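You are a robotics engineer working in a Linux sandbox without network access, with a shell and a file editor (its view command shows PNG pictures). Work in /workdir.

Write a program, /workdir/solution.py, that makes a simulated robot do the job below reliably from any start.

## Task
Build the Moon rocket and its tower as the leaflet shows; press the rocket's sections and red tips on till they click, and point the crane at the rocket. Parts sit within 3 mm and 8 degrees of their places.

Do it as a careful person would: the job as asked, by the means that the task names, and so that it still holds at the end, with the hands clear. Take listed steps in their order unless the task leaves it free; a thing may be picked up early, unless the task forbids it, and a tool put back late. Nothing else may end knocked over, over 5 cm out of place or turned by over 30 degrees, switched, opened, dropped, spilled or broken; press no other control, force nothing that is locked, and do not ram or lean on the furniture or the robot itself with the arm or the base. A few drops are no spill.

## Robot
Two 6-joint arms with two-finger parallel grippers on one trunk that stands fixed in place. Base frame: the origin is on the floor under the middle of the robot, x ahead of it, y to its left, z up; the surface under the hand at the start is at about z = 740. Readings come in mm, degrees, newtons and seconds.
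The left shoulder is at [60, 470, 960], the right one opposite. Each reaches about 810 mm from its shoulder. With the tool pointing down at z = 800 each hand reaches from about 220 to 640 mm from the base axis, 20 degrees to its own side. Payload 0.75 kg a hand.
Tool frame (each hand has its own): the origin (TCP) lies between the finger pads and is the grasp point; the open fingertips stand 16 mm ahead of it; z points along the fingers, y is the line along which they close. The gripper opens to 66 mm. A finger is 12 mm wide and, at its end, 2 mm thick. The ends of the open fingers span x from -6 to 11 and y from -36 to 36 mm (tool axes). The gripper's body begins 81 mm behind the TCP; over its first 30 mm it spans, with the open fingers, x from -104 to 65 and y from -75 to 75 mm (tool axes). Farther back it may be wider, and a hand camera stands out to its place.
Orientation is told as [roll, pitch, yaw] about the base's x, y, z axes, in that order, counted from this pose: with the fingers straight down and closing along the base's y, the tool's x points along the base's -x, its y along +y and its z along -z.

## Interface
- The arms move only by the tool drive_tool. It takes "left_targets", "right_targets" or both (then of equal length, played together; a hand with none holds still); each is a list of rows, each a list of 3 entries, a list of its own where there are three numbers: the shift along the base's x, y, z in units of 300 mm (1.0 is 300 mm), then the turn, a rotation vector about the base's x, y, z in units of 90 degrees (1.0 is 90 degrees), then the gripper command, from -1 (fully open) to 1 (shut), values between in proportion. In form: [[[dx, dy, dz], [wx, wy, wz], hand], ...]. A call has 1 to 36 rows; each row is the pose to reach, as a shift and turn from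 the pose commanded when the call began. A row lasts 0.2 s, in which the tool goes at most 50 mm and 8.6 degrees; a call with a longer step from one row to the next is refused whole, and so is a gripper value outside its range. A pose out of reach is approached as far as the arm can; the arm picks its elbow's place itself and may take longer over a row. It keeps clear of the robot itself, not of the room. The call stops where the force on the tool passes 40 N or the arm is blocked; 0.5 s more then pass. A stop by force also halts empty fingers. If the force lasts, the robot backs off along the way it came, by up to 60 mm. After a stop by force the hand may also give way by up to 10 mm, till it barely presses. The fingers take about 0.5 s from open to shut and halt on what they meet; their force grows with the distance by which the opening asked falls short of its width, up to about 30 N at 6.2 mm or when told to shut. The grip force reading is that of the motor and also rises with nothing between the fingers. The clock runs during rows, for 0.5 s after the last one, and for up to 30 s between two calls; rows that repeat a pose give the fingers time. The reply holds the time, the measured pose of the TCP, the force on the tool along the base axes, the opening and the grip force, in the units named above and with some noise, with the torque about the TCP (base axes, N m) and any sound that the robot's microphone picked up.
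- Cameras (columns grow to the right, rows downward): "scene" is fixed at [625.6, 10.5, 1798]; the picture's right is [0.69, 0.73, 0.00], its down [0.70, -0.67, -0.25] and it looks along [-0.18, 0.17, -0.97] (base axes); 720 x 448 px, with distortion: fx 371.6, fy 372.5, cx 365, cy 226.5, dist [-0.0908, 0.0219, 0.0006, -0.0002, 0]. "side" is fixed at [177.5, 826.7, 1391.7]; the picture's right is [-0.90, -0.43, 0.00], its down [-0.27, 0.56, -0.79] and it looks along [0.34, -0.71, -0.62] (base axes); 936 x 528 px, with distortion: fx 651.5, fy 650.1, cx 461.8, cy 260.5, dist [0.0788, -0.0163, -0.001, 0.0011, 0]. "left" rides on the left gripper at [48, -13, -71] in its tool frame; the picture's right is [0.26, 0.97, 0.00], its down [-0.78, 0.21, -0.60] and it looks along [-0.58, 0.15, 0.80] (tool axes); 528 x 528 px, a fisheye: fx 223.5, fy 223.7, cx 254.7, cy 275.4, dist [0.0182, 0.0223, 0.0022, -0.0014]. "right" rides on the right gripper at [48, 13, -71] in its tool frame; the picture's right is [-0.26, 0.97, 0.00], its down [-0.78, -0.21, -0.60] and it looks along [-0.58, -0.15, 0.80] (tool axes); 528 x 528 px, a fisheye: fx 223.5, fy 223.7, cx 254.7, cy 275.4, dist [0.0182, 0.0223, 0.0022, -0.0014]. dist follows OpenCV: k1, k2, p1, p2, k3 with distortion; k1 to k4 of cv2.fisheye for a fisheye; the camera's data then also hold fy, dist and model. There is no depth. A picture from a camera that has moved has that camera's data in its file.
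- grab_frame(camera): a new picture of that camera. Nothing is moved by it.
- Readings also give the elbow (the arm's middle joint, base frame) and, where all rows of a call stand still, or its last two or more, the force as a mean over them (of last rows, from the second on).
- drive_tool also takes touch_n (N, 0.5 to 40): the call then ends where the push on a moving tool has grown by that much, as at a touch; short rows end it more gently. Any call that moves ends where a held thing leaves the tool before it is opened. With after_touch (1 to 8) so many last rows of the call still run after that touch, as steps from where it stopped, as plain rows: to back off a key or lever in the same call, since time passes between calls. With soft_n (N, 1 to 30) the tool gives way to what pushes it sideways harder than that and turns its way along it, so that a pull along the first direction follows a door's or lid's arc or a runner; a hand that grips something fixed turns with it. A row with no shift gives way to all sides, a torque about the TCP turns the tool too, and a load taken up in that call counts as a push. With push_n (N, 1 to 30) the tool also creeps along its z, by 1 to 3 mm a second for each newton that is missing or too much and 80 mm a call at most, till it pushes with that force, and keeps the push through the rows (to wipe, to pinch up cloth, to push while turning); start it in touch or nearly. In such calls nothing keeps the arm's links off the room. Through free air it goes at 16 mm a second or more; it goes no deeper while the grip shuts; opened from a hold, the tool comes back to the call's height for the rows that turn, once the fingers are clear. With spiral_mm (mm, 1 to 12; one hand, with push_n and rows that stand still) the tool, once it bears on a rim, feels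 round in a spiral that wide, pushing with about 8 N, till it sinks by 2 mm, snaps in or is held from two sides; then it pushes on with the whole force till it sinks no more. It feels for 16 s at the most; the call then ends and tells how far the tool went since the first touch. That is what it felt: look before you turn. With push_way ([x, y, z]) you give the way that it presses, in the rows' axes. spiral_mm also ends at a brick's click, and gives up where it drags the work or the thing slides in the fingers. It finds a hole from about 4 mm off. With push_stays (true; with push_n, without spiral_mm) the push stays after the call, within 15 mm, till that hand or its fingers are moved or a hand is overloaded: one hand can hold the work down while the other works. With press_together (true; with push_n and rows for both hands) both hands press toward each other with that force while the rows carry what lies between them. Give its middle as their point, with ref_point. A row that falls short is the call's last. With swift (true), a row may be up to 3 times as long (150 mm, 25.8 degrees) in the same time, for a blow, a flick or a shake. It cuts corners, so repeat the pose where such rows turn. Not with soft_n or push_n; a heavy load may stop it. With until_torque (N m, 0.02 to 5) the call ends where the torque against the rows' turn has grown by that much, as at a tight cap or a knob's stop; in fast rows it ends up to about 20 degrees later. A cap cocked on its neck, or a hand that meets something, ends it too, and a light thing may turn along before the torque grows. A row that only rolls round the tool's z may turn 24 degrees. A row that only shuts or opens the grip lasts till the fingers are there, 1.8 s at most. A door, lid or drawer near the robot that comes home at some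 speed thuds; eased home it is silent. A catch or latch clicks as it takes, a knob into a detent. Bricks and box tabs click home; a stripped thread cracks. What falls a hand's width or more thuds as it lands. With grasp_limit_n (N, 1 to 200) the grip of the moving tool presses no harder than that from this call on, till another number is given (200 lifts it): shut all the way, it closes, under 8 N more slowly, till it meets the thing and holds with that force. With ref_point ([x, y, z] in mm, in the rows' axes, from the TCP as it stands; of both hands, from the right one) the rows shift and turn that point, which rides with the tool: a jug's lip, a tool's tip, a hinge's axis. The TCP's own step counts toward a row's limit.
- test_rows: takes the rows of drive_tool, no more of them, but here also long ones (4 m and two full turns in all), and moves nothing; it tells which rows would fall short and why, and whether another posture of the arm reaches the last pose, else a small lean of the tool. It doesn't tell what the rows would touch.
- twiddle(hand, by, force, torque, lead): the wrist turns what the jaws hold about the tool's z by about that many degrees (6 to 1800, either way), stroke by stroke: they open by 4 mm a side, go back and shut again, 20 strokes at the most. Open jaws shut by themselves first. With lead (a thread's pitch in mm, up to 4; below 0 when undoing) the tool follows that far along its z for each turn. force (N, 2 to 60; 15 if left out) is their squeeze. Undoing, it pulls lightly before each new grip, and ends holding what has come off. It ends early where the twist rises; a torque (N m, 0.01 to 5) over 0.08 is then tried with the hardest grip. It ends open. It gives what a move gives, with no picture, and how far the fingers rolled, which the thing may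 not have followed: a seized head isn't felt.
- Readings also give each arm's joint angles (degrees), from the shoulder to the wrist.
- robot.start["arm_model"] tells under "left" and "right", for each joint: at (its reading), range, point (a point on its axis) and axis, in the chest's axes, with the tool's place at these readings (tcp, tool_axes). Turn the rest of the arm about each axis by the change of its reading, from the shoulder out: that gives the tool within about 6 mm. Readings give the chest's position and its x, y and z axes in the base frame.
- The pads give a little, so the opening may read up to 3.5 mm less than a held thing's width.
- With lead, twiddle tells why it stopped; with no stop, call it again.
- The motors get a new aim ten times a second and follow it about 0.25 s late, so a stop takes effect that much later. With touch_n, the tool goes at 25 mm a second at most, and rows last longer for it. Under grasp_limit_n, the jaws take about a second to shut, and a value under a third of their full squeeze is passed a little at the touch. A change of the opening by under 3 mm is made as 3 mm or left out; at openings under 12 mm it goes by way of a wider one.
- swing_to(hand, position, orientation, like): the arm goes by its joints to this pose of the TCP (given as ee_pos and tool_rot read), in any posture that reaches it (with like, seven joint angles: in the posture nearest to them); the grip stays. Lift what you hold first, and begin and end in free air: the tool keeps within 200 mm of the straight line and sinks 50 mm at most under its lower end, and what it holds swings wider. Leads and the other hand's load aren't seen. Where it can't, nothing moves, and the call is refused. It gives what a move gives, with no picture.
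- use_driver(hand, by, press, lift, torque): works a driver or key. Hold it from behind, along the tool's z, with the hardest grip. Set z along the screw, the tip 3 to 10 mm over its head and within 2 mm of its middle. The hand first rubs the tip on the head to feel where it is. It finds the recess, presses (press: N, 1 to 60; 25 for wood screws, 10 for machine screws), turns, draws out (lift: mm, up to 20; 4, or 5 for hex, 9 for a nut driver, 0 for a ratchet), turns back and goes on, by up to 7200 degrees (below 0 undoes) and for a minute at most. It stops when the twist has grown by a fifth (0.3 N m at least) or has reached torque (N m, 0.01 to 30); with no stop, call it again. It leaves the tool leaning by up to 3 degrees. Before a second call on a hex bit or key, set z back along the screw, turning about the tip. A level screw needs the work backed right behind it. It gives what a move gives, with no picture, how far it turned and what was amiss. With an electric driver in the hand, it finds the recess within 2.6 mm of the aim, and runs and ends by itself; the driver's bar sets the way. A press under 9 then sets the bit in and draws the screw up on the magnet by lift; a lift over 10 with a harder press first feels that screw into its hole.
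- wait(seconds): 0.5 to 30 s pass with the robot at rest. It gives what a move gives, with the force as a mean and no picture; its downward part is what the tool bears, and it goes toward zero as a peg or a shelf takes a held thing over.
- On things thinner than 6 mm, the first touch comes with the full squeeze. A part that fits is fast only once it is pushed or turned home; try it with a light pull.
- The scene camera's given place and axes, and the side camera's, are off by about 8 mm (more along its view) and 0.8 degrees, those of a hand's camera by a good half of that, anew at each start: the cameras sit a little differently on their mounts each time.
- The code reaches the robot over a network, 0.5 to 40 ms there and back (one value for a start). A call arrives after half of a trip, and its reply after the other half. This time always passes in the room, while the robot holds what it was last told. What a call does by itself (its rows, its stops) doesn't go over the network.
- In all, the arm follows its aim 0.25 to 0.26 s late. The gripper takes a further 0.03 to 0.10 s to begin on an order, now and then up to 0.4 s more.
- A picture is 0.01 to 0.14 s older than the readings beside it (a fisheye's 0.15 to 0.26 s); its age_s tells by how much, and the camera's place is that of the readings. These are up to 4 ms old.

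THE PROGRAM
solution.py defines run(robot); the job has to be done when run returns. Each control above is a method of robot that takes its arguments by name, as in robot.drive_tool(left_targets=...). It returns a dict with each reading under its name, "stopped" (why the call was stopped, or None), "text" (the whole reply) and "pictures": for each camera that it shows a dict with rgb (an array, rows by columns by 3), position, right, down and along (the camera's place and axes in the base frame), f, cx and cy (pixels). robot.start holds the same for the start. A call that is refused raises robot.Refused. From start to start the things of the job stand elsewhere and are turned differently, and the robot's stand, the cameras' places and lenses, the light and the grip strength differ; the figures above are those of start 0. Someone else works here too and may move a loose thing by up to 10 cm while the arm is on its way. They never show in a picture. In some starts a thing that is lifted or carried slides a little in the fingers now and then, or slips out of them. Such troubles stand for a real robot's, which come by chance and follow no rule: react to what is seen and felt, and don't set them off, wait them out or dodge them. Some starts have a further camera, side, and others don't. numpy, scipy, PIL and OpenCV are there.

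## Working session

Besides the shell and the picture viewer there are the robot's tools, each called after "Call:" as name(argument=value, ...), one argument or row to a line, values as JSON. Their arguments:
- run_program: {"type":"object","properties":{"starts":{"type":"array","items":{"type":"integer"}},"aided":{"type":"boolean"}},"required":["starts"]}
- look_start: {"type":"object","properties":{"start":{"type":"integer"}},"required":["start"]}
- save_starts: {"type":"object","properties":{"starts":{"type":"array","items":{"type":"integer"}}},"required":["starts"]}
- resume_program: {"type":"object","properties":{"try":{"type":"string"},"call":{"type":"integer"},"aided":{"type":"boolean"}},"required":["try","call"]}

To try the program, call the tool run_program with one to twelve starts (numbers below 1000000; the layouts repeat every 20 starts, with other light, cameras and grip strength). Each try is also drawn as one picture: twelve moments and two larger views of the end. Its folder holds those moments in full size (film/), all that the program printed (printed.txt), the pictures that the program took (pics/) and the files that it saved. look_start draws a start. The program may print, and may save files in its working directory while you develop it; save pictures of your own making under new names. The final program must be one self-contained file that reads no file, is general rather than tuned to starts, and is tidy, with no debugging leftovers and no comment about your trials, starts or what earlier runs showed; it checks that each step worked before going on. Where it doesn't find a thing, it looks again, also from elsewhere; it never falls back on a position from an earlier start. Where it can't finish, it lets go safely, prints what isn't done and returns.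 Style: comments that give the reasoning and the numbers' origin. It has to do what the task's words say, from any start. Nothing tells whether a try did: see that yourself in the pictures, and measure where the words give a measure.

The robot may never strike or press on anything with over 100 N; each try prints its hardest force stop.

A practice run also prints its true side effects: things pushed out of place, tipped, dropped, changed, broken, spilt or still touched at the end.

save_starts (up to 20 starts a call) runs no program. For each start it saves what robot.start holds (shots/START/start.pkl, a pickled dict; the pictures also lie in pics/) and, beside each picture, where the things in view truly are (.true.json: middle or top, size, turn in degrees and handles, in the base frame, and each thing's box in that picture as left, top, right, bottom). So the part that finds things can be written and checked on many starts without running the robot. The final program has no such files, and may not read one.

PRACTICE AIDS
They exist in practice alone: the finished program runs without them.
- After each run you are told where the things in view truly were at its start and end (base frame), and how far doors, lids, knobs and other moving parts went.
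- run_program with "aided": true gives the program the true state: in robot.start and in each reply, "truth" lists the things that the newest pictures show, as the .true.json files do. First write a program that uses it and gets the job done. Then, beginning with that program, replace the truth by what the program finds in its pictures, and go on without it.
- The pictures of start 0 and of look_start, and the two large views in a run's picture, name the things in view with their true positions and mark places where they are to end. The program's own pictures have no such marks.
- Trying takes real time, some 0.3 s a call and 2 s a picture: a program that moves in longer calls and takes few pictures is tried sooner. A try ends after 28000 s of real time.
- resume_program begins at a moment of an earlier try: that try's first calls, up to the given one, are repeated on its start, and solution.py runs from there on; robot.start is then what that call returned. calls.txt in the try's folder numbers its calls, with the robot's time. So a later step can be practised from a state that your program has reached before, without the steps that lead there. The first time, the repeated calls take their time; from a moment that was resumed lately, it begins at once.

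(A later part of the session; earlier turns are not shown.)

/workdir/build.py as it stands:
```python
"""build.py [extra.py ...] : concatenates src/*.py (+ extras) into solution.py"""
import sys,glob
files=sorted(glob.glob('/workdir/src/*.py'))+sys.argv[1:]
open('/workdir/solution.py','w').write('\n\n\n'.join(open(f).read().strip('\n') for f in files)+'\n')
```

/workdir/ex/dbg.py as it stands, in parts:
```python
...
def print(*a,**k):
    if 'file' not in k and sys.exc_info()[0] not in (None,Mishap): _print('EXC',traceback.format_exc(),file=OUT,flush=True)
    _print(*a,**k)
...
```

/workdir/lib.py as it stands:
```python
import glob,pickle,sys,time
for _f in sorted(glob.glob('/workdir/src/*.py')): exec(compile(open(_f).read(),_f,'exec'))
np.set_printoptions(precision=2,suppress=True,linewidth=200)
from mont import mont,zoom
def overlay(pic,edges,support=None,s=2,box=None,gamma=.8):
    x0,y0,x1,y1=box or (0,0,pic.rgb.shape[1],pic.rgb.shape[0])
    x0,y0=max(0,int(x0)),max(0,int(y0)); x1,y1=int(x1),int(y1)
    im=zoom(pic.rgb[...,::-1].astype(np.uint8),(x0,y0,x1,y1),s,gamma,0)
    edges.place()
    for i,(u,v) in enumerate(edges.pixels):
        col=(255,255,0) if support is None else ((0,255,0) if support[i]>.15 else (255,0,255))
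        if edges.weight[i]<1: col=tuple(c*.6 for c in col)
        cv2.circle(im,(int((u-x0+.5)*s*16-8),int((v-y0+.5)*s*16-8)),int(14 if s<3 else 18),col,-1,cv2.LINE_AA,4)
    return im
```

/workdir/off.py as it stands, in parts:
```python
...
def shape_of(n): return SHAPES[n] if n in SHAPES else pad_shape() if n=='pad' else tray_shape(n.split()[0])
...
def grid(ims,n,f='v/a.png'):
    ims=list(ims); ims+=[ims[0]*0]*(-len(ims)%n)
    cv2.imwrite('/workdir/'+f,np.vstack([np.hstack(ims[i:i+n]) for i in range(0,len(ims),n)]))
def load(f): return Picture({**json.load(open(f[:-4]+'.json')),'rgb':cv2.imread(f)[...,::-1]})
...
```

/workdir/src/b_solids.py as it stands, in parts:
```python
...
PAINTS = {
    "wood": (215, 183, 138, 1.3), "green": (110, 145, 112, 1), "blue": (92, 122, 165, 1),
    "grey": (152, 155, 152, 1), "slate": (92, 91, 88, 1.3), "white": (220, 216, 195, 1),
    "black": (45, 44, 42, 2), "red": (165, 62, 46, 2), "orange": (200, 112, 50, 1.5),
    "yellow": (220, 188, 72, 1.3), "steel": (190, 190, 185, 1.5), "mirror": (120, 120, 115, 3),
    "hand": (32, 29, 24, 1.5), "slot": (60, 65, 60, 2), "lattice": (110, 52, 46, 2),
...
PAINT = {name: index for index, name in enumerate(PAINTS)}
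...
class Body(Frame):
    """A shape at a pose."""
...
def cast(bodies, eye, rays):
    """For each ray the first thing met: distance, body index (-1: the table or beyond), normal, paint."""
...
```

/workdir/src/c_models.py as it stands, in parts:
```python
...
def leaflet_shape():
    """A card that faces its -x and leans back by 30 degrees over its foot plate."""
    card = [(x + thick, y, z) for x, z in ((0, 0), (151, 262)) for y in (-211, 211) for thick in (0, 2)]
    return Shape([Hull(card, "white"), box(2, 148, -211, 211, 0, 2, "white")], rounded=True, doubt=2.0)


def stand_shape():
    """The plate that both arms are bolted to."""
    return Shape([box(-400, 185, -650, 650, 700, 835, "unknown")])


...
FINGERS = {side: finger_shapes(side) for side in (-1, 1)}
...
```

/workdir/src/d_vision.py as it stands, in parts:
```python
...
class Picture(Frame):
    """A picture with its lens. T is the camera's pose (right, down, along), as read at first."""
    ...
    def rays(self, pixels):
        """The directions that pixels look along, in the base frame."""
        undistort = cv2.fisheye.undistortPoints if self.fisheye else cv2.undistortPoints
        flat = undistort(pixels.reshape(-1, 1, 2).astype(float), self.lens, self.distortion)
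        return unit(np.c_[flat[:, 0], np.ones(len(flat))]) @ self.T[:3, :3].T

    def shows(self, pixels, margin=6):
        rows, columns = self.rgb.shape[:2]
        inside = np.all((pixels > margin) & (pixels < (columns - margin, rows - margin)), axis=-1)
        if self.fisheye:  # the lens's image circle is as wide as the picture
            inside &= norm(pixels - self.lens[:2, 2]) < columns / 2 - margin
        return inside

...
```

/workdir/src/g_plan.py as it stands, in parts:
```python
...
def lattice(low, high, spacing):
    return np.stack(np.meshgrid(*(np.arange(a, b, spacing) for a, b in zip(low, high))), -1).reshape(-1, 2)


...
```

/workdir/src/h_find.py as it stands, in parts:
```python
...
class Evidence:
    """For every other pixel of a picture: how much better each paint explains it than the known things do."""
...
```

```bash
cd /workdir && export OMP_NUM_THREADS=1 && python build.py && python rs.py 051_start130018 -v; cat src/d_vision.py; grep -n "PAINT" src/b_solids.py; sed -n 1,40p src/b_solids.py
```

```text
  look left p 0.97/511 arm [-0.94 -1.5  -0.03] 
  look left p 0.94/615 MOVED[-3.39 -2.19  0.29] arm [-4.57 -1.52 -0.91] 
  look left g 0.50/255 MOVED[  1.7  -17.37  -5.95] p 0.84/259 MOVED[-0.67 -3.85  0.2 ] arm [ 2.79 -2.45  1.64] 
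  look left g 0.50/260 p 0.81/137 arm [ 1.43 -1.36  0.62] 
  look left g 0.51/228 p 0.99/27 arm [-0.57 -0.74  0.55] 
  look left g 0.40/248 p 0.90/58 arm [0.32 0.29 0.44] 
  look right p 0.90/512 arm [-0.22  1.02  0.58] 
  look right p 0.85/474 arm [ 0.74 -0.63 -0.36] 
  look right b 0.60/237 MOVED[-0.26 -3.37  0.  ] p 0.87/117 arm [-0.86 -0.6  -1.05] 
  look right b 0.63/245 p 0.89/119 arm [-0.76  0.24 -0.19] 
  look right b 0.55/245 p 0.78/267 arm [-0.54  0.74 -0.28] 
  look right b 0.63/206 p 0.93/15 arm [ 0.03 -0.57  0.02] 
051_start130018 p 0.78/0.88 g 0.40/0.48 b 0.55/0.60 off [ 3.6 -0.7] cpu 70 
    fir66 tai84 tow90 tow91 boo87 rin92 cra93 tip97 tip97 fin92 fin93 fin88 fin89 esc80 boo77 thi85 MISSING [('second', np.float64(0.31)), ('second', np.float64(0.37))] [(np.float64(0.6), 'capsule')]
# ------------------------------------------------------------------ pictures

class Picture(Frame):
    """A picture with its lens. T is the camera's pose (right, down, along), as read at first."""

    def __init__(self, data):
        self.rgb = np.asarray(data["rgb"], np.float32)
        u, _, v = np.linalg.svd(np.c_[data["right"], data["down"], data["along"]])
        self.read = pose(data["position"], u @ v)
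        super().__init__(self.read)
        self.focal = float(data["f"])
        self.lens = np.array([[self.focal, 0, data["cx"]], [0, data.get("fy", self.focal), data["cy"]], [0, 0, 1]])
        self.distortion = np.array(data.get("dist", np.zeros(5)), float)
        self.fisheye = data.get("model") == "fisheye"
        self.fingers = []

    def freeze(self, anchor=None):
        """Leaves a hand's picture where it was taken, as seen from an anchor or the room, and the fingers in it too."""
        self.attach(anchor)
        for finger in self.fingers:
            finger.attach(self)

    def project(self, points):
        T = self.T
        x, y, z = np.moveaxis((points - T[:3, 3]) @ T[:3, :3], -1, 0)
        k = self.distortion
        if self.fisheye:
            r = np.hypot(x, y) + 1e-9
            angle = np.minimum(np.arctan2(r, z), 1.5)
            a2 = angle * angle
            scale = angle * (1 + a2 * (k[0] + a2 * (k[1] + a2 * (k[2] + a2 * k[3])))) / r
            x, y = x * scale, y * scale
        else:
            x, y = x / np.maximum(z, 1), y / np.maximum(z, 1)
            r2 = np.minimum(x * x + y * y, 2)
            scale = 1 + r2 * (k[0] + r2 * (k[1] + r2 * k[4]))
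            x, y = (x * scale + 2 * k[2] * x * y + k[3] * (r2 + 2 * x * x),
                    y * scale + 2 * k[3] * x * y + k[2] * (r2 + 2 * y * y))
        return np.stack([x, y], -1) * self.lens.diagonal()[:2] + self.lens[:2, 2]

    def rays(self, pixels):
        """The directions that pixels look along, in the base frame."""
        undistort = cv2.fisheye.undistortPoints if self.fisheye else cv2.undistortPoints
        flat = undistort(pixels.reshape(-1, 1, 2).astype(float), self.lens, self.distortion)
        return unit(np.c_[flat[:, 0], np.ones(len(flat))]) @ self.T[:3, :3].T

    def shows(self, pixels, margin=6):
        rows, columns = self.rgb.shape[:2]
        inside = np.all((pixels > margin) & (pixels < (columns - margin, rows - margin)), axis=-1)
        if self.fisheye:  # the lens's image circle is as wide as the picture
            inside &= norm(pixels - self.lens[:2, 2]) < columns / 2 - margin
        return inside

    def sample(self, pixels, image=None):
        """Colours at pixels given as an array of rows x columns x 2."""
        image = self.rgb if image is None else image
        return cv2.remap(image, pixels.astype(np.float32), None, cv2.INTER_LINEAR, borderMode=cv2.BORDER_REPLICATE)


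class Edges:
    """The edges of some bodies that a picture should show, one sample every few pixels."""

    FIELDS = "owner group kind local tangent contrast slack weight".split()

    def __init__(self, picture, bodies, wanted, spacing=3.0):
        self.picture, self.bodies = picture, bodies + picture.fingers
        eye = picture.T[:3, 3]
        runs = []
        for body in wanted:
            local_eye = apply(inverse(body.T), eye)
            lines = [(*edge, STEP) for solid in body.shape.solids for edge in solid.edges(local_eye)]
            runs += [(self.bodies.index(body), *line) for line in lines + body.shape.lines]
        sizes = [len(run[1]) for run in runs]
        self.owner, self.kind = (np.repeat([run[k] for run in runs], sizes) for k in (0, 3))
        self.local, self.tangent = (np.vstack([run[k] for run in runs]) for k in (1, 2))
        self.group = np.repeat(np.arange(len(runs)), sizes)
        count = sum(sizes)
        self.contrast, self.slack, self.weight = np.zeros((count, 3)), np.ones((count, 2)), np.ones(count)
        self.place()
        strides = np.r_[0, np.minimum(norm(np.diff(self.pixels, axis=0)), spacing)]
        self.keep(picture.shows(self.pixels) & (np.diff(np.cumsum(strides) // spacing, prepend=-1) > 0))
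        self.judge()

    def keep(self, mask):
        for field in self.FIELDS:
            setattr(self, field, getattr(self, field)[mask])
        self.place()

    def place(self):
        """Projects the samples. 'across' is how far (px) an edge moves for each mm that it is shifted."""
        poses = np.array([body.T for body in self.bodies])[self.owner]
        self.points = np.einsum("nij,nj->ni", poses[:, :3, :3], self.local) + poses[:, :3, 3]
        tangent = np.einsum("nij,nj->ni", poses[:, :3, :3], self.tangent)
        self.sight = self.points - self.picture.T[:3, 3]
        self.side = unit(np.cross(self.sight, tangent))
        probes = self.points + 0.1 * np.stack([0 * tangent, tangent, self.side])
        self.pixels, ahead, beside = self.picture.project(probes)
        self.along = unit(ahead - self.pixels)
        self.normal = self.along[:, ::-1] * (-1, 1)
        rate = 10 * ((beside - self.pixels) * self.normal).sum(1)
        self.normal *= np.sign(rate)[:, None]
        self.across = self.side * abs(rate)[:, None]
        self.doubt = np.array([body.shape.doubt for body in self.bodies])[self.owner] * abs(rate)

    def judge(self):
        """Casts rays 0.3 and 2.2 px to both sides: drops hidden samples, and distrusts crowded ones."""
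        offsets = np.array([-2.2, -0.3, 0.3, 2.2])[:, None, None] / self.picture.focal
        rays = unit(unit(self.sight) + offsets * self.side).reshape(-1, 3)
        found = cast(self.bodies, self.picture.T[:3, 3], rays)
        far_a, a, b, far_b = zip(*(np.split(field, 4) for field in found))
        distance = norm(self.sight)
        own = [(hit[1] == self.owner) & (abs(hit[0] - distance) < 2 + 0.03 * distance) for hit in (a, b)]
        free = np.minimum(a[0], b[0]) > 0.97 * distance - 2
        # Light comes from above, so tops are brighter than walls.
        shade = [PAINT_LOG[hit[3]] + np.log(0.65 + 0.35 * np.maximum(hit[2][:, 2:], 0)) for hit in (a, b)]
        self.contrast = shade[1] - shade[0]
        self.slack = np.c_[0.3 * np.maximum(PAINT_SLACK[a[3]], PAINT_SLACK[b[3]]) + 0.45 * abs(self.contrast.mean(1)),
                           np.hypot(HUE_SLACK[a[3]], HUE_SLACK[b[3]])]
        rounded = np.array([body.shape.rounded for body in self.bodies] + [False])

        def alike(p, q):
            smooth = ((p[2] * q[2]).sum(1) > 0.85) & (abs(p[0] - q[0]) < 0.08 * p[0])
            return (p[1] == q[1]) & (p[3] == q[3]) & (smooth | rounded[p[1]])

        self.weight = np.where(alike(a, far_a) & alike(b, far_b), 1.0, 0.15)
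        faint = (self.kind == DARK_LINE) & (norm(self.across) < 1.15)  # thinner than half a pixel
        self.keep((own[0] | own[1]) & free & ~faint & (alike(a, b) == (self.kind != STEP)))

    def rates(self, free):
        """How far (px) each sample moves for a unit step of each column of the spreads of the free things."""
        rates = 0
        for thing, sigma in free.items():
            sign = np.array([body.rides(thing) - self.picture.rides(thing) for body in self.bodies])[self.owner]
            turning = np.cross(self.points - thing.T[:3, 3], self.across)
            rates = rates + np.c_[self.across, turning] @ sigma * sign[:, None]
        return rates

    def precision(self, doubt):
        """Each sample scatters by 0.3 px, and all along one edge may share a bias of 0.15 px and the model's error."""
        return self.weight / (0.3 ** 2 + (0.15 ** 2 + doubt ** 2) * np.bincount(self.group, self.weight)[self.group])

    def search(self, reach):
        """Finds what could be each edge within reach (px): offsets and likelihoods, samples x candidates."""
        offsets = np.arange(-2 * int(reach) - 10, 2 * int(reach) + 11) / 2
        line = self.pixels[:, None] + offsets[:, None] * self.normal[:, None]
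        colour = np.mean([self.picture.sample(line + k * self.along[:, None]) for k in (-1, 0, 1)], axis=0)
        level = gaussian_filter1d(colour.mean(2), 4, axis=1) + 25
        response = norm(gaussian_filter1d(colour, 1.4, axis=1, order=1)) / level / 0.035
        for kind, channel, width, faint in ((DARK_LINE, (0.33, 0.33, 0.33), 2.2, 0.0012),
                                            (YELLOW_LINE, (-0.5, -0.5, 1), 3.6, 0.0015)):
            rows = self.kind == kind
            ridge = gaussian_filter1d(colour[rows] @ channel, width, axis=1, order=2, truncate=6)
            response[rows] = np.maximum(ridge, 0) / level[rows] / faint
        before, here, after = response[:, 7:-9], response[:, 8:-8], response[:, 9:-7]
        peak = (here > before) & (here >= after)
        likely = np.where(peak, here ** 2 / (here ** 2 + 1), 0)
        # The change of colour across a true edge is about what the two paints give.
        logs = np.log(colour + 6)
        miss = logs[:, 12:-4] - logs[:, 4:-12] - self.contrast[:, None]
        bright = miss.mean(2)
        cost = (bright / self.slack[:, :1]) ** 2 + (norm(miss - bright[..., None]) / self.slack[:, 1:]) ** 2
        likely *= np.where(self.kind[:, None] == STEP, 0.08 + 0.92 * np.exp(-cost / 2), 1)
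        where = offsets[8:-8] + 0.25 * (after - before) / np.maximum(2 * here - before - after, 1e-9) * peak
        best = np.argsort(-likely, axis=1)[:, :2 + int(reach) // 3]
        return np.take_along_axis(where, best, 1), np.take_along_axis(likely, best, 1)


def agreement(found, moved, blur):
    """Shares of the candidates, and each sample's support, once the model's edges have moved so far (px)."""
    where, likely = found
    share = likely * np.exp(-0.5 * ((where - moved[..., None]) / np.reshape(blur, (-1, 1))) ** 2)
    return share, share.sum(-1)


def settle(found, rates, weight, vote, prior, start, blurs):
    """Least squares with soft matches, from coarse to fine. Returns the steps, their information and a score."""
    x = start
    for blur in blurs:
        share, support = agreement(found, rates @ x, blur)
        aim = (share * found[0]).sum(1) / (support + 1e-9)
        w = weight * support / (support + 0.15) * np.minimum(1, 1.7 * blurs[-1] / blur)
        information = rates.T @ (rates * w[:, None]) + np.eye(len(x))
        x = np.linalg.solve(information, rates.T @ (w * aim) - prior)
    support = agreement(found, rates @ x, blurs[-1])[1]
    return x, information, (vote * np.log1p(support / 0.15)).sum() * 0.5 - 0.5 * ((x + prior) ** 2).sum()


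class Fit:
    """Moves things until the edges of the wanted bodies lie on those in some pictures.

    free maps each thing that may move (a body, a hand, the camera) to the spread of its pose;
    what rides on it moves along. The spreads in linked share their columns, which come first."""

    def __init__(self, pictures, bodies, wanted, free, linked=None, reach=(6, 3), guesses=0):
        linked = linked or {}
        ends = np.cumsum([max([0] + [sigma.shape[1] for sigma in linked.values()])]
                         + [sigma.shape[1] for sigma in free.values()])
        self.free = {thing: np.zeros((6, ends[-1])) for thing in [*linked, *free]}
        for thing, sigma in linked.items():
            self.free[thing][:, :ends[0]] = sigma
        for (thing, sigma), first, last in zip(free.items(), ends, ends[1:]):
            self.free[thing][:, first:last] = sigma
        self.before = {thing: thing.local for thing in self.free}
        self.x, self.information, self.support = np.zeros(ends[-1]), np.eye(ends[-1]), None
        for number, pixels in enumerate(reach):
            spacing = 3.0 if pixels < 8 else 5.0
            self.edges = [Edges(picture, bodies, wanted, spacing) for picture in pictures if wanted]
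            self.edges = [edges for edges in self.edges if len(edges.owner)]
            if not self.edges:
                break
            found = np.concatenate([edges.search(pixels) for edges in self.edges], axis=1)
            rates = np.vstack([edges.rates(self.free) for edges in self.edges])
            # A roughly modelled edge pulls little, but that it is matched at all counts as much as for any other.
            weight, vote = np.hstack([(edges.precision(edges.doubt), edges.precision(0)) for edges in self.edges])
            doubt = np.concatenate([edges.doubt for edges in self.edges])
            guessing = guesses and (number == 0 or pixels > 12)
            widest = max(1.5, pixels / 6) if guessing else pixels / 2
            finest = max(0.7, pixels / 16)  # over a long way, the edges don't move quite in proportion
            blurs = np.r_[np.geomspace(widest, finest, 6 + int(pixels) // 2), finest, finest]
            blurs = np.hypot(blurs[:, None], 0.7 * doubt)
            # Where all is about right as it is, a wide blur may only lure the fit away to other edges.
            results = [settle(found, rates, weight, vote, self.x, 0 * self.x, blurs[first:]) for first in (0, -4)]
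            # All is guessed at once, then the free things alone, whose few edges count for little beside the others'.
            for kept in sorted({0, ends[0]} - {ends[-1]}) if guessing else ():
                trials = np.random.default_rng(0).normal(size=(guesses, len(self.x)))
                trials *= np.linspace(0, 1.3, guesses)[:, None]
                trials[:, :kept] = max(results, key=lambda result: result[2])[0][:kept]
                some = slice(None, None, 1 + len(weight) // 250)
                votes = [np.log1p(agreement(found[:, some], batch @ rates[some].T, widest)[1] / 0.15) @ vote[some]
                         for batch in np.array_split(trials, guesses // 100)]  # all at once would fill 300 MB
                results += [settle(found, rates, weight, vote, self.x, start, blurs)
                            for start in trials[np.argsort(-np.concatenate(votes))[:5]]]
            step, self.information, _ = max(results, key=lambda result: result[2])
            self.support = agreement(found, rates @ step, blurs[-1])[1]
            self.x = self.x + step
            for thing, sigma in self.free.items():
                thing.T = nudge(thing.T, sigma @ step)

    def undo(self):
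        for thing, local in self.before.items():
            thing.local = local

    def seen(self, *bodies):
        """The share of these bodies' expected edges that the pictures bear out, and their number.

        Thin lines don't count: from afar they are too faint, and a grid also fits when it is a square off."""
        weight = np.zeros(0)
        for edges in self.edges:
            meant = np.array([body in bodies for body in edges.bodies])[edges.owner]
            weight = np.r_[weight, edges.weight * (edges.kind != DARK_LINE) * meant]
        return (weight @ (self.support > 0.15) / weight.sum(), weight.sum()) if weight.any() else (0.0, 0.0)
7:PAINTS = {
15:PAINT = {name: index for index, name in enumerate(PAINTS)}
16:PAINT_LOG = np.log(np.array([paint[:3] for paint in PAINTS.values()]) + 6)
17:PAINT_SLACK = np.array([paint[3] for paint in PAINTS.values()], float)
19:HUE_SLACK = 0.1 * PAINT_SLACK + 0.45 * norm(PAINT_LOG - PAINT_LOG.mean(1, keepdims=True))
45:        self.paint, self.top = PAINT[paint], PAINT[top or paint]
93:        self.paints = np.where(self.planes[:, 2] > 0.7, PAINT[top or paint], PAINT[paint])
171:    paint = np.where(table < 450, PAINT["wood"], PAINT["unknown"])
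# ------------------------------------------------------------------ solids
# Things are modelled as convex solids. Rays cast at them tell which edges a
# camera sees and what colours lie on both sides of each edge.

# Typical colours (RGB) in the pictures, and how far a picture may differ from them: red plastic is
# glossy, bare metal mirrors its surroundings, and past the table anything may be behind an edge.
PAINTS = {
    "wood": (215, 183, 138, 1.3), "green": (110, 145, 112, 1), "blue": (92, 122, 165, 1),
    "grey": (152, 155, 152, 1), "slate": (92, 91, 88, 1.3), "white": (220, 216, 195, 1),
    "black": (45, 44, 42, 2), "red": (165, 62, 46, 2), "orange": (200, 112, 50, 1.5),
    "yellow": (220, 188, 72, 1.3), "steel": (190, 190, 185, 1.5), "mirror": (120, 120, 115, 3),
    "hand": (32, 29, 24, 1.5), "slot": (60, 65, 60, 2), "lattice": (110, 52, 46, 2),
    "unknown": (170, 160, 145, 3),
}
PAINT = {name: index for index, name in enumerate(PAINTS)}
PAINT_LOG = np.log(np.array([paint[:3] for paint in PAINTS.values()]) + 6)
PAINT_SLACK = np.array([paint[3] for paint in PAINTS.values()], float)
# Highlights bleach a strong colour, so the stronger a hue is the more it varies.
HUE_SLACK = 0.1 * PAINT_SLACK + 0.45 * norm(PAINT_LOG - PAINT_LOG.mean(1, keepdims=True))
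STEP, DARK_LINE, YELLOW_LINE = range(3)


def segment(a, b, spacing=1.5):
    """Points along a straight edge, with their tangents."""
    a, b = np.asarray(a, float), np.asarray(b, float)
    count = max(1, int(round(norm(b - a) / spacing)))
    along = (np.arange(count)[:, None] + 0.5) / count
    return a + along * (b - a), np.tile(unit(b - a), (count, 1))


def circle(x, y, z, radius, spacing=1.5):
    count = max(12, 4 * int(round(radius * np.pi / 2 / spacing)))
    angle = (np.arange(count) + 0.5) * 2 * np.pi / count
    cos, sin = np.cos(angle), np.sin(angle)
    return np.c_[x + radius * cos, y + radius * sin, z + 0 * cos], np.c_[-sin, cos, 0 * cos]


class Cone:
    """An upright cylinder or cone frustum."""
```

```bash
cd /workdir && cat off.py | head -60; cat refind.py; ls sv; grep -n "class Kind" -A42 src/*.py | cut -d- -f2- | cut -c1-200 | head -80
```

```text
from lib import *
def loadlog(run): return pickle.load(open(f'/workdir/runs/{run}/log.pkl','rb'))
def pic(l): p=Picture(l['pic']); p.T=l['T']; return p
def rect(p,T,x0,x1,z0,z1,s=5,face=True,gamma=.7,grid=10,y=0,plan=False):
    """picture on the plane through T's z axis that faces the camera (or its xz plane)"""
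    if face: e=apply(inverse(T),p.T[:3,3]); T=T@turn('z',bearing(e)+90)
    X,Z=np.meshgrid(np.arange(x0,x1,1/s),np.arange(z1,z0,-1/s))
    uv=p.project(apply(T,np.stack([X,Z,X*0+y] if plan else [X,X*0+y,Z],-1))).astype(np.float32)
    im=cv2.remap(p.rgb[...,::-1],uv[...,0],uv[...,1],cv2.INTER_CUBIC); im=(255*np.clip(im/255,0,1)**gamma).astype(np.uint8)
    for x in range(-(-x0//grid)*grid,x1,grid):
        u=int((x-x0)*s); cv2.putText(im,str(x),(u-8,10),0,.35,(0,255,255))
        for z in range(-(-z0//grid)*grid,z1,grid): cv2.drawMarker(im,(u,int((z1-z)*s)),(255,255,0),0,4)
    for z in range(-(-z0//grid)*grid,z1,grid): cv2.putText(im,str(z),(0,int((z1-z)*s)+3),0,.35,(0,255,255))
    return im
import json
def loadrun(run):
    """log entries with their pictures (matched by the camera's position, in order)"""
    L=pickle.load(open(f'/workdir/runs/{run}/log.pkl','rb'))
    J=[(f,json.load(open(f))) for f in sorted(glob.glob(f'/workdir/runs/{run}/pics/*.json'),key=lambda f:int(f.split('/')[-1].split('_')[0])) if not f.endswith('true.json')]
    J=[(f,j) for f,j in J if 'position' in j and ('left' in f.split('/')[-1] or 'right' in f.split('/')[-1])]; k=0
    for l in L:
        for i in list(range(k,len(J)))+list(range(k)):
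            if norm(np.array(J[i][1]['position'])-l['pic']['position'])<.06: l['file']=J[i][0][:-5]+'.png'; k=i; break
        else: l['file']=None
    return L
def getpic(l):
    p=Picture({**l['pic'],'rgb':cv2.imread(l['file'])[...,::-1]}); p.T=l['T']; return p
def shape_of(n): return SHAPES[n] if n in SHAPES else pad_shape() if n=='pad' else tray_shape(n.split()[0])
def scene_of(l):
    B=[Body(n,shape_of(n),T) for n,T,h in l['bodies']]
    F=[Body('finger',s,l['tool']@shift(0,side*l['width']/2,0)) for side in (-1,1) for s in finger_shapes(side)]
    return B,F
def at(L,call): return min(L,key=lambda l:abs(l['call']-call))
def crop(p,E,body,sup=None,size=420,m=25,plain=False):
    px=p.project(apply(body.T,np.vstack([s.corners for s in body.shape.solids]))); c=(px.min(0)+px.max(0))/2; r=int((px.max(0)-px.min(0)).max()/2+m)
    x0,y0=int(np.clip(c[0]-r,0,max(0,528-2*r))),int(np.clip(c[1]-r,0,max(0,528-2*r))); s=size/(2*r)
    im=cv2.resize((255*(p.rgb[y0:y0+2*r,x0:x0+2*r,::-1]/255)**.8).astype(np.uint8),(size,size),interpolation=cv2.INTER_CUBIC)
    if E is not None and not plain:
        E.place()
        for i,(u,v) in enumerate(E.pixels):
            col=(255,255,0) if sup is None else ((0,255,0) if sup[i]>.15 else (255,0,255))
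            if E.weight[i]<1: col=tuple(c*.6 for c in col)
            cv2.circle(im,(int((u-x0+.5)*s*16-8),int((v-y0+.5)*s*16-8)),20,col,-1,cv2.LINE_AA,4)
    return im
def grid(ims,n,f='v/a.png'):
    ims=list(ims); ims+=[ims[0]*0]*(-len(ims)%n)
    cv2.imwrite('/workdir/'+f,np.vstack([np.hstack(ims[i:i+n]) for i in range(0,len(ims),n)]))
def load(f): return Picture({**json.load(open(f[:-4]+'.json')),'rgb':cv2.imread(f)[...,::-1]})
def gmap(v,n):
    g=v.gain[PAINT[n]].reshape(v.size); return (np.dstack([np.maximum(-g,0)*.6,np.maximum(g,0),np.maximum(g,0)])*255).astype(np.uint8)
def show(L,call,names=None,size=528):
    l=at(L,call); p=getpic(l); B,F=scene_of(l); p.fingers=F
    W=[b for b in B if names is None or any(b.name.startswith(n) for n in names)]
    E=Edges(p,B,W); sup=agreement(E.search(3),np.zeros(len(E.owner)),0.7)[1]
    im=overlay(p,E,sup,s=size/528) if size!=528 else overlay(p,E,sup,s=1)
    cv2.putText(im,str(l['call']),(4,14),0,.5,(0,255,255)); return im
def showc(L,call,name,near=None,size=380,m=25,plain=False,also=()):
    l=at(L,call); p=getpic(l); B,F=scene_of(l); p.fingers=F
    C=[b for b in B if b.name==name]; b=min(C,key=lambda b:norm(b.T[:2,3]-(l['tool'][:2,3] if near is None else near)))
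    E=Edges(p,B,[b]+[x for x in B if x.name in also]); sup=agreement(E.search(3),np.zeros(len(E.owner)),0.7)[1] if len(E.owner) else None
"""after a replayed survey: take each part out again and search for it as after a shove (4 near views, all spots within 180 mm, no hint)"""
import rs
from rs import *
PICS=[]
_al=Surveyor.align
def al(s,p): PICS[:]=p; _al(s,p)
Surveyor.align=al
def prep(run):
    import os
    b=rs.main(run)
    return b,list(PICS)
if __name__=='__main__':
    for run in sys.argv[1:]:
        b,P=prep(run)
        n=run.split('start')[1]
        for p in P: p.rgb=p.rgb.astype(np.uint8)
        pickle.dump(dict(things=[(x.name,x.T) for x in b.things],leaflet=b.obstacles[1].T,pics=[(dict(rgb=p.rgb,position=p.read[:3,3],right=p.read[:3,0],down=p.read[:3,1],along=p.read[:3,2],f=p.focal,fy=p.lens[1,1],cx=p.lens[0,2],cy=p.lens[1,2],dist=p.distortion,model='fisheye'),p.T,[f.T for f in p.fingers]) for p in P]),open(f'sv/{n}.pkl','wb'))
1009.pkl
12314.pkl
20015.pkl
2310.pkl
33316.pkl
4511.pkl
45617.pkl
61207.pkl
7712.pkl
9913.pkl
src/g_plan.py:9:class Kind:
10-    """How the parts of one shape are handled.
11-
12-    period is the turn that leaves the shape the same, width its size between the fingers,
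13-    grips the points (x, z) for the middle of the pads, headings the ways that the hand may face; force is the grip (N).
14-    neck is the height of a shoulder that the fingertips can push on, and their opening there.
15-    sure is the share of its edges that makes a find beyond doubt: five sixths of what such a part usually shows."""
16-
17-    def __init__(self, name, sure, period, width, grips, headings=(0,), force=24, neck=None):
18-        self.name, self.shape, self.period, self.width = name, SHAPES[name], period, width
19-        self.sure, self.force, self.neck = sure, force, neck
20-        self.opening = min(OPEN, width + 2 * FINGER_GAP)
21-        self.skin = self.shape.skin(6)
22-        self.spins = np.array([turn("z", angle) for angle in range(0, 360, period)])
23-        tilts = [sign * tilt for tilt in (12, 24, 34, 43, 49, 54, 62, 75, 90, 105) for sign in (1, -1)] + [0]
24-        # The first grip is the surest, and an upright hand sees the pad best and presses straightest.
25-        options = [(0.2 * rank, grip, heading) for rank, grip in enumerate(grips) for heading in headings]
26-        options = list(itertools.product(options, tilts))
27-        self.holds = np.array([upright(x, 0, z, heading) @ turn("y", -tilt) @ TOOL_DOWN @ inverse(GRIP_POINT)
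28-                               for (_, (x, z), heading), tilt in options])
29-        self.costs = np.array([cost + 0.4 * (tilt / 45) ** 2 for (cost, _, _), tilt in options])
30-
31-
32-KINDS = {kind.name: kind for kind in (
33-    Kind("tail", 0.66, 90, 60.2, [(0, 23)], range(0, 90, ROUND)),
34-    Kind("fin", 0.72, 360, 3.8, [(4, 25), (10, 22), (16, 18)], (0, 180), force=200),
35-    Kind("first", 0.55, ROUND, 50.2, [(0, 60), (0, 70)], neck=(80.4, 27)),
36-    Kind("booster", 0.65, ROUND, 26, [(0, 80), (0, 91)]),
37-    Kind("tip", 0.75, ROUND, 26, [(0, 13)], force=19, neck=(14, 13)),  # a thin shell, which 30 N can shatter
38-    Kind("ring", 0.72, ROUND, 50.2, [(0, 14)], neck=(16.2, 27)),
39-    Kind("second", 0.56, ROUND, 50.2, [(0, 34)], neck=(56.6, 21)),
40-    Kind("third", 0.66, ROUND, 35, [(0, 21)], neck=(39.6, 17)),
41-    Kind("capsule", 0.70, ROUND, 25, [(0, 15)], neck=(27.3, 10)),
42-    Kind("escape", 0.62, ROUND, 14.8, [(0, 14)], neck=(11.2, 9.5)),
43-    Kind("tower", 0.66, 90, 26.4, [(0, 80), (0, 92)]),
44-    Kind("crane", 0.72, 360, 26, [(0, 19), (-7, 20), (-13, 21), (-19, 21)], (0, 180)),
45-)}
46-
47-
48-class Outline:
49-    """An arm's hand and forearm as points, to measure how much room they have.
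50-
51-    Room is the distance from the nearest thing as a share of what is comfortable:
```

```bash
cd /workdir && export OMP_NUM_THREADS=1 && python refind.py 051_start130018 && cat > svl.py <<'E'
"""loads a saved survey"""
from off import *
def loadsv(n):
    d=pickle.load(open(f'/workdir/sv/{n}.pkl','rb'))
    things=[Body(nm,shape_of(nm),T) for nm,T in d['things']]
    obst=[Body('stand',stand_shape(),np.eye(4)),Body('leaflet',leaflet_shape(),d['leaflet'])]
    P=[]
    for data,T,F in d['pics']:
        p=Picture(data); p.T=T
        p.fingers=[Body('finger',s,f) for s,f in zip([s for side in (-1,1) for s in FINGERS[side]],F)]
        P.append(p)
    land=[b for b in things if b.name in('pad','green tray','blue tray')]
    return things,land,obst,P
E
grep -n "fingers" src/e_arm.py | head; python - <<'E'
from svl import *
things,land,obst,P=loadsv(130018)
print(len(P),[len(p.fingers) for p in P])
ims=[]
for p in P[-3:-1]:
    v=Evidence(p,land,obst+[b for b in things if b not in land])
    ims.append(cv2.resize(p.rgb[...,::-1].astype(np.uint8),(396,396)))
    for n in ('white','mirror','steel'):
        g=(np.clip(v.likelihood[PAINT[n]]-v.known,-3,3)/3*v.valid).reshape(v.size)
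        ims.append(cv2.resize((np.dstack([np.maximum(-g,0)*.6,np.maximum(g,0),np.maximum(g,0)])*255).astype(np.uint8),(396,396),interpolation=cv2.INTER_NEAREST))
grid(ims,4)
E
```

```text
051_start130018 p 0.78/0.88 g 0.40/0.48 b 0.55/0.60 off [ 3.6 -0.7] cpu 69 
    fir66 tai84 tow90 tow91 boo87 rin92 cra93 tip97 tip97 fin92 fin93 fin88 fin89 esc80 boo77 thi85 MISSING [('second', np.float64(0.31)), ('second', np.float64(0.37))] [(np.float64(0.6), 'capsule')]
114:        """Learns from the fingers in a picture where the camera sits; returns whether that is known for sure.
117:        blades, free = picture.fingers[:4:2], {picture: spread(4, 4, 4, 0.35, 0.35, 0.35)}
127:        return self.mount_share > 0.85  # the dark fingers stand out, so the true place shows nearly all their edges
130:        """Makes a picture of this hand's camera ride on the hand, with the fingers as they are now."""
132:        picture.fingers = [Body("finger", shape, self.T @ shift(0, side * self.width / 2, 0), self)
12 [4, 4, 4, 4, 4, 4, 4, 4, 4, 4, 4, 4]
```

View /workdir/v/a.png

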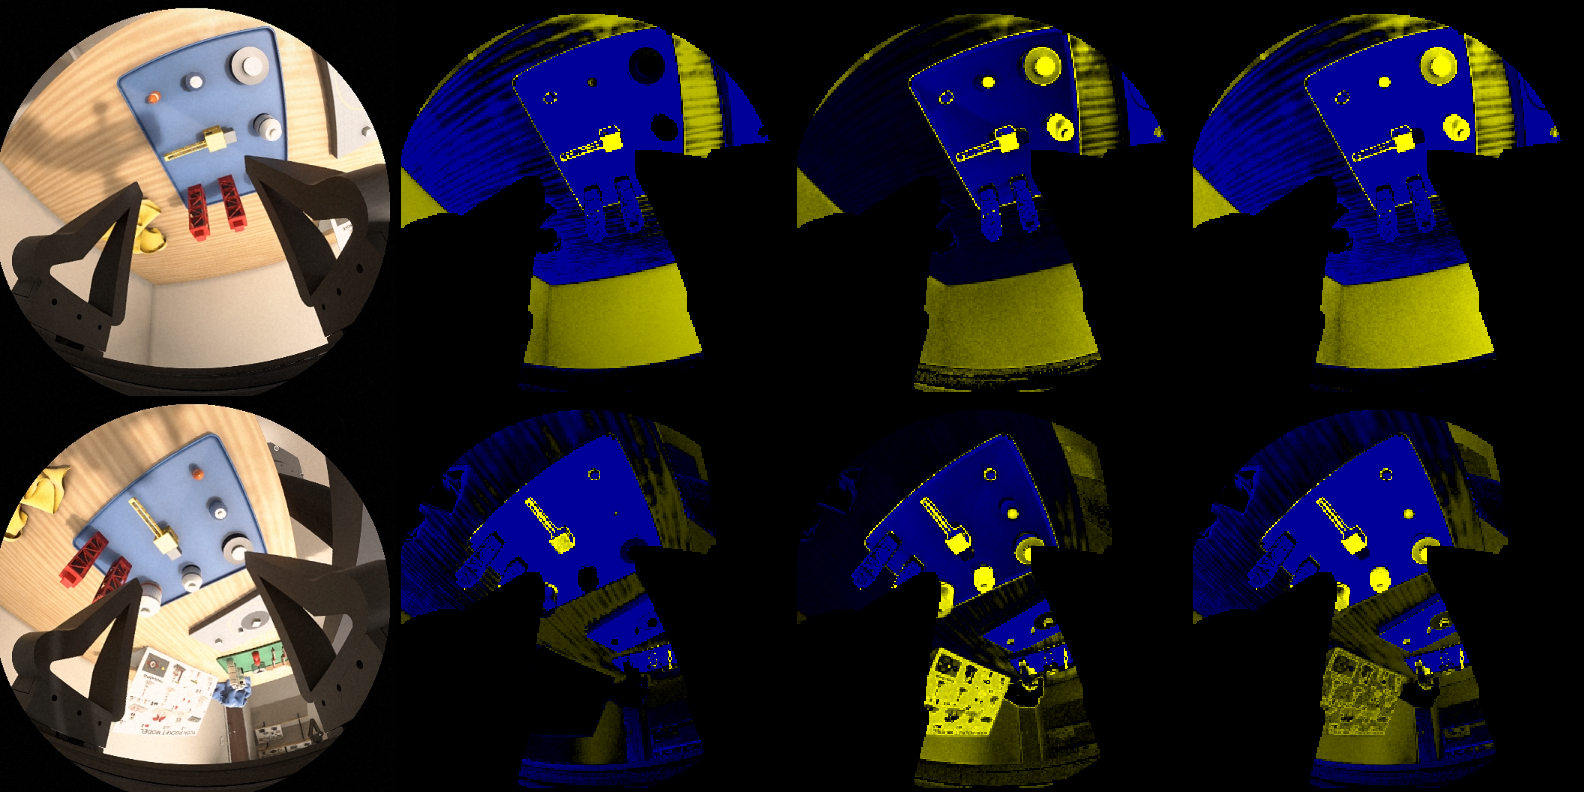

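```bash
cd /workdir && export OMP_NUM_THREADS=1 && cat > paints.py <<'E'
from svl import *
import os
np.set_printoptions(precision=2,suppress=True,linewidth=200)
names=list(PAINTS)
for f in sorted(os.listdir('sv')):
    n=f[:-4]; things,land,obst,P=loadsv(n)
    for p in (P[4],P[-2]):
        px=lattice((0.5,0.5),(528,528),2); col=cv2.resize(p.rgb,None,fx=.5,fy=.5,interpolation=cv2.INTER_AREA).reshape(-1,3)
        d,i,nr,pa=cast(things+obst+p.fingers,p.T[:3,3],p.rays(px))
        ok=p.shows(px)&(d<330)
        out=[]
        for k in ('wood','green','blue','white','yellow','grey','red'):
            m=cv2.erode(((pa==PAINT[k])&ok).reshape(264,264).astype(np.uint8),np.ones((3,3))).ravel()>0
            if m.sum()>15:
                c=np.median(col[m],0); out.append('%s %3d %3d %3d'%(k[:2],*c))
        print('%7s'%n,' | '.join(out))
E
python paints.py
```

```text
   1009 wo 254 239 193 | gr  96 134 111 | wh 197 198 184 | re 195  66  52
   1009 wo 179 155 122 | bl 109 136 178 | wh 188 190 187 | ye 183 175 137 | gr 166 173 178 | re 168  53  44
  12314 wo 253 249 204 | gr 104 145 122 | wh 197 199 183 | gr 220 229 231 | re 157  57  46
  12314 wo 213 173 132 | bl 132 152 194 | wh 182 175 171 | ye 211 196 138 | gr 206 201 202 | re 198  62  53
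 130018 wo 253 242 197 | gr 127 156 123 | wh 198 185 161 | re 183  63  44
 130018 wo 233 187 138 | bl 155 171 204 | wh 231 219 204 | ye 241 220 172 | gr 234 222 211 | re 214  68  54
  20015 wo 231 188 142 | bl 134 155 193 | wh 249 242 227 | ye 215 196 167 | re 179  47  36
  20015 wo 254 254 212 | gr 133 171 141 | wh 227 217 202 | re 209  75  58
   2310 wo 246 221 170 | gr  96 125  93 | wh 227 213 187 | gr 217 213 194 | re 212  64  43
   2310 wo 237 197 137 | bl 143 164 194 | wh 230 222 203 | ye 231 217 153 | gr 222 218 202 | re 208  65  49
  33316 wo 251 220 185 | gr 107 139 116 | wh 205 196 185 | gr 217 213 216 | re 142  50  38
  33316 wo 248 211 165 | bl 151 182 234 | wh 251 251 251 | ye 252 244 181 | gr 228 234 239 | re 231  81  70
   4511 wo 232 210 167 | gr  90 125 103 | wh 200 202 194 | gr 193 203 203 | re 163  55  41
   4511 wo 198 169 127 | bl 119 145 181 | wh 214 215 205 | ye 195 184 126 | gr 192 197 192 | re 190  62  50
  45617 wo 181 146 107 | bl 110 129 162 | wh 200 189 175 | ye 223 204 119 | gr 164 162 160 | re 171  48  38
  45617 wo 213 192 152 | gr  76 108  89 | wh 154 155 143 | gr 166 175 179 | re 123  46  35
  61207 wo 225 184 130 | bl 141 166 193 | wh 251 245 223 | ye 238 218 127 | gr 228 224 205 | re 219  64  47
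  61207 wo 254 236 176 | gr  98 126  93 | wh 228 216 192 | gr 224 220 204 | re 198  65  44
   7712 wo 236 205 156 | gr  92 125 100 | wh 175 173 151 | re 138  49  35
   7712 wo 219 186 139 | bl 132 161 199 | wh 252 252 247 | ye 231 225 158 | gr 214 219 214 | re 224  78  64
   9913 wo 252 233 181 | gr 106 141 110 | wh 229 225 208 | gr 217 222 214 | re 150  50  36
   9913 wo 202 165 119 | bl 123 144 174 | wh 220 213 197 | ye 223 210 139 | gr 192 190 181 | re 199  60  45
```

```bash
cd /workdir && df -h . | tail -1 && for r in runs/0[2-5]*; do n=${r##*start}; echo -n "$(basename $r):$(ls $r/pics 2>/dev/null | wc -l):$([ -e shots/$n/start.pkl ] && echo y || echo n) "; done; cat ex/dbg.py | head -60
```

```text
/dev/vda        252G  9.4G   72G  12% /
020_start22:0:y 021_start22:0:y 022_start22:0:y 023_start22:0:y 024_start22:0:y 025_start22:0:y 026_start22:0:y 027_start22:0:y 028_start26:438:y 028_start27:796:y 028_start43:362:y 028_start45:178:y 029_start5:8:y 030_start5:8:y 031_start5:8:y 032_start48:474:y 032_start49:390:y 032_start50:264:y 032_start51:364:y 033_start60:638:y 033_start64:448:y 033_start70:358:y 033_start72:386:y 035_start64:374:y 035_start73:364:n 035_start74:324:n 035_start75:354:n 036_start76:332:n 036_start77:360:n 036_start78:338:n 036_start79:356:n 037_start80:376:n 037_start81:324:n 037_start82:332:n 037_start85:380:n 037_start87:430:n 038_start83:500:n 038_start86:364:n 038_start88:40:n 038_start89:392:y 038_start90:396:n 038_start91:378:n 038_start92:384:n 039_start103:186:n 039_start104:200:y 039_start107:772:n 039_start108:388:n 041_start93:372:y 041_start94:358:y 041_start95:396:y 041_start96:374:y 041_start97:382:y 041_start98:358:y 042_start103:820:n 042_start104:1148:y 042_start107:878:n 042_start108:1072:n 043_start103:42:n 044_start103:22:n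 045_start103:12:n 046_start103:106:n 047_start100:432:y 047_start101:358:y 047_start102:360:y 047_start105:394:y 047_start106:354:y 047_start99:406:y 048_start1009:398:y 048_start12314:358:y 048_start20015:358:y 048_start2310:366:y 048_start33316:38:y 048_start4511:370:y 048_start45617:388:y 048_start58918:368:n 048_start61207:688:y 048_start7712:398:y 048_start77704:230:y 048_start9913:356:y 051_start130018:986:y 051_start140019:382:y 051_start33316:358:y 051_start61207:430:y 051_start77704:376:y import pickle,time,traceback,sys
np.set_printoptions(precision=1,suppress=True,linewidth=200)
LOG=[]; DRV=[]; OUT=open('log.txt','w'); CALLS=[0]
class Proxy:
    def __init__(s,robot): s.r=robot; s.start=robot.start; s.Refused=robot.Refused
    def __getattr__(s,n):
        f=getattr(s.r,n)
        def g(**k):
            r=f(**k); CALLS[0]+=1
            x=[l for l in r.get('text','').split('\n') if l and not l.startswith(('left_','right_','time','chest','left joints allow','right joints allow','left joint a','right joint a'))]
            if x and n!='grab_frame': print('%4d         !!'%CALLS[0],x,file=OUT,flush=True)
            return r
        return g
def note(b,*a): print('%4d %5.0f'%(CALLS[0],b.reply['time']),*a,file=OUT,flush=True)
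def dd(d): return np.r_[d[:3],np.degrees(d[3:])]
def hook(cls,name):
    def deco(f):
        orig=getattr(cls,name); setattr(cls,name,lambda self,*a,**k: f(orig,self,*a,**k))
    return deco
def held_err(b,arm):
    leg=getattr(b,'leg',None)
    if not arm.held or not leg: return ''
    st=leg.station.step; G=(st.ground(b.pad).T@st.local if st else leg.station.T)@leg.end_spin; d=dd(gap(G,arm.held.T))
    return 'part %s'%d if norm(d[:2])<30 else ''
@hook(Picture,'__init__')
def _(orig,p,data): orig(p,data); p.data=data
@hook(Rig,'follow')
def _(orig,b,arm,path,rest=1,free=True,**o):
    q0,c0,l0=arm.q,arm.chain.angles(arm.command),arm.bias.copy(); orig(b,arm,path,rest,free,**o)
    DRV.append(dict(call=CALLS[0],hand=arm.hand,q0=q0,c0=c0,path=np.array(path),cmd=arm.chain.angles(arm.command),q=arm.q,slack=arm.slack,lead=l0,free=free,rest=rest,stop=b.reply['stopped'],F=arm.force,J=arm.chain.jacobian(arm.q)))
@hook(Rig,'move')
def _(orig,b,arm,goal,*a,**k):
    orig(b,arm,goal,*a,**k); note(b,'  move',dd(gap(goal,arm.T))[:3],held_err(b,arm),'F',arm.force)
@hook(Rig,'stir')
def _(orig,b,arm,c,r,f):
    orig(b,arm,c,r,f); note(b,'  stir',r,held_err(b,arm),'F',arm.force)
@hook(Rig,'grip')
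def _(orig,b,arm,w,*a):
    T=arm.T; orig(b,arm,w,*a); note(b,'  grip',w,'->',arm.width,b.reply[arm.hand+'_grasp_force'],dd(gap(T,arm.T))[:3])
@hook(Rig,'bear')
def _(orig,b,arm,line,f):
    orig(b,arm,line,f); L=b.line; note(b,'    bear %d trim'%f,(line-L)[:2,3],'off',dd(gap(L,arm.T)),'F',arm.force,'w',arm.width)
@hook(Rig,'press')
def _(orig,b,arm,line,most,done):
    b.line=line; orig(b,arm,line,most,done)
@hook(Surveyor,'travel')
def _(orig,b,arm,goal):
    orig(b,arm,goal); note(b,' travel',arm.hand,goal[:3,3].round(),dd(gap(goal,arm.T))[:3],'q',np.degrees(arm.q).round(),'bias',np.degrees(arm.bias))
@hook(Surveyor,'look')
def _(orig,b,pic,free=None,*a,**k):
    arm=pic.parent; T=arm.T; B={x:x.local for x in free or {}}; P=[x.T for x in b.landmarks]
    f=orig(b,pic,free,*a,**k)
    note(b,'  look',*['%s %.2f/%d'%(x.name[0],*f.seen(x))+(' MOVED%s'%dd(gap(p,x.T))[[0,1,5]] if norm(gap(p,x.T))>2 else '') for x,p in zip(b.landmarks,P) if f.seen(x)[1]>10],'arm',dd(gap(T,arm.T))[:3],*['| %s %.2f/%d %s'%(x.name,*f.seen(x),dd(gap(B[x],x.local))) for x in B],held_err(b,arm),'LOST %s'%[x.name for x in b.lost] if b.lost else '')
    LOG.append(dict(call=CALLS[0],pic={k:v for k,v in pic.data.items() if k!='rgb'},T=pic.T,hand=arm.hand,q=arm.q,width=arm.width,tool=arm.T,bodies=[(x.name,x.T,getattr(x.parent,'hand',None)) for x in b.things]))
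    return f
@hook(Finder,'find')
def _(orig,f,views,*a):
    t=time.process_time(); body,share=orig(f,views,*a)
    print('           FIND',f.name,'%.2f'%share,*((body.T[:3,3].round(),'yaw %.0f lean %.0f'%(yaw_of(body.T),lean_of(body.T))) if body else ()),'views',len(views),'cpu %.1f'%(time.process_time()-t),file=OUT,flush=True); return body,share
@hook(Builder,'take')
```

Call:
save_starts(
  starts=[73,74,75,76,77,78,79,80,81,82,83,85,86,87,90,91,92,103,107,108],
)

```text
shots/73: start.pkl, pics/000_scene.true.json, pics/000_right.true.json, pics/000_left.true.json, pics/000_side.true.json
shots/74: start.pkl, pics/000_scene.true.json, pics/000_right.true.json, pics/000_left.true.json, pics/000_side.true.json
shots/75: start.pkl, pics/000_scene.true.json, pics/000_right.true.json, pics/000_left.true.json, pics/000_side.true.json
shots/76: start.pkl, pics/000_scene.true.json, pics/000_right.true.json, pics/000_left.true.json, pics/000_side.true.json
shots/77: start.pkl, pics/000_scene.true.json, pics/000_right.true.json, pics/000_left.true.json, pics/000_side.true.json
shots/78: start.pkl, pics/000_scene.true.json, pics/000_right.true.json, pics/000_left.true.json, pics/000_side.true.json
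shots/79: start.pkl, pics/000_scene.true.json, pics/000_right.true.json, pics/000_left.true.json, pics/000_side.true.json
shots/80: start.pkl, pics/000_scene.true.json, pics/000_right.true.json, pics/000_left.true.json, pics/000_side.true.json
shots/81: start.pkl, pics/000_scene.true.json, pics/000_right.true.json, pics/000_left.true.json, pics/000_side.true.json
shots/82: start.pkl, pics/000_scene.true.json, pics/000_right.true.json, pics/000_left.true.json, pics/000_side.true.json
shots/83: start.pkl, pics/000_scene.true.json, pics/000_right.true.json, pics/000_left.true.json, pics/000_side.true.json
shots/85: start.pkl, pics/000_scene.true.json, pics/000_right.true.json, pics/000_left.true.json, pics/000_side.true.json
shots/86: start.pkl, pics/000_scene.true.json, pics/000_right.true.json, pics/000_left.true.json, pics/000_side.true.json
shots/87: start.pkl, pics/000_scene.true.json, pics/000_right.true.json, pics/000_left.true.json, pics/000_side.true.json
shots/90: start.pkl, pics/000_scene.true.json, pics/000_right.true.json, pics/000_left.true.json, pics/000_side.true.json
shots/91: start.pkl, pics/000_scene.true.json, pics/000_right.true.json, pics/000_left.true.json, pics/000_side.true.json
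shots/92: start.pkl, pics/000_scene.true.json, pics/000_right.true.json, pics/000_left.true.json, pics/000_side.true.json
shots/103: start.pkl, pics/000_scene.true.json, pics/000_right.true.json, pics/000_left.true.json, pics/000_side.true.json
shots/107: start.pkl, pics/000_scene.true.json, pics/000_right.true.json, pics/000_left.true.json, pics/000_side.true.json
shots/108: start.pkl, pics/000_scene.true.json, pics/000_right.true.json, pics/000_left.true.json, pics/000_side.true.json
```

```bash
cd /workdir && export OMP_NUM_THREADS=1 && cp solution.py sol_ref.py && head -12 lib.py && A="035_start73 035_start74 035_start75 036_start76 036_start77 036_start78 036_start79 037_start80 037_start81 037_start82 037_start85 037_start87 038_start83 038_start86 038_start89 038_start90 038_start91 038_start92" && B="041_start93 041_start94 041_start95 041_start96 041_start97 041_start98 047_start99 047_start100 047_start101 047_start102 047_start105 047_start106 051_start140019 051_start77704 039_start107 039_start108 039_start103 039_start104" && (nohup python refind.py $A > sv_a.txt 2>&1 &) ; (nohup python refind.py $B > sv_b.txt 2>&1 &) ; sleep 5; echo started
```

```text
import glob,pickle,sys,time
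for _f in sorted(glob.glob('/workdir/src/*.py')): exec(compile(open(_f).read(),_f,'exec'))
np.set_printoptions(precision=2,suppress=True,linewidth=200)
from mont import mont,zoom
def overlay(pic,edges,support=None,s=2,box=None,gamma=.8):
    x0,y0,x1,y1=box or (0,0,pic.rgb.shape[1],pic.rgb.shape[0])
    x0,y0=max(0,int(x0)),max(0,int(y0)); x1,y1=int(x1),int(y1)
    im=zoom(pic.rgb[...,::-1].astype(np.uint8),(x0,y0,x1,y1),s,gamma,0)
    edges.place()
    for i,(u,v) in enumerate(edges.pixels):
        col=(255,255,0) if support is None else ((0,255,0) if support[i]>.15 else (255,0,255))
        if edges.weight[i]<1: col=tuple(c*.6 for c in col)
started
```

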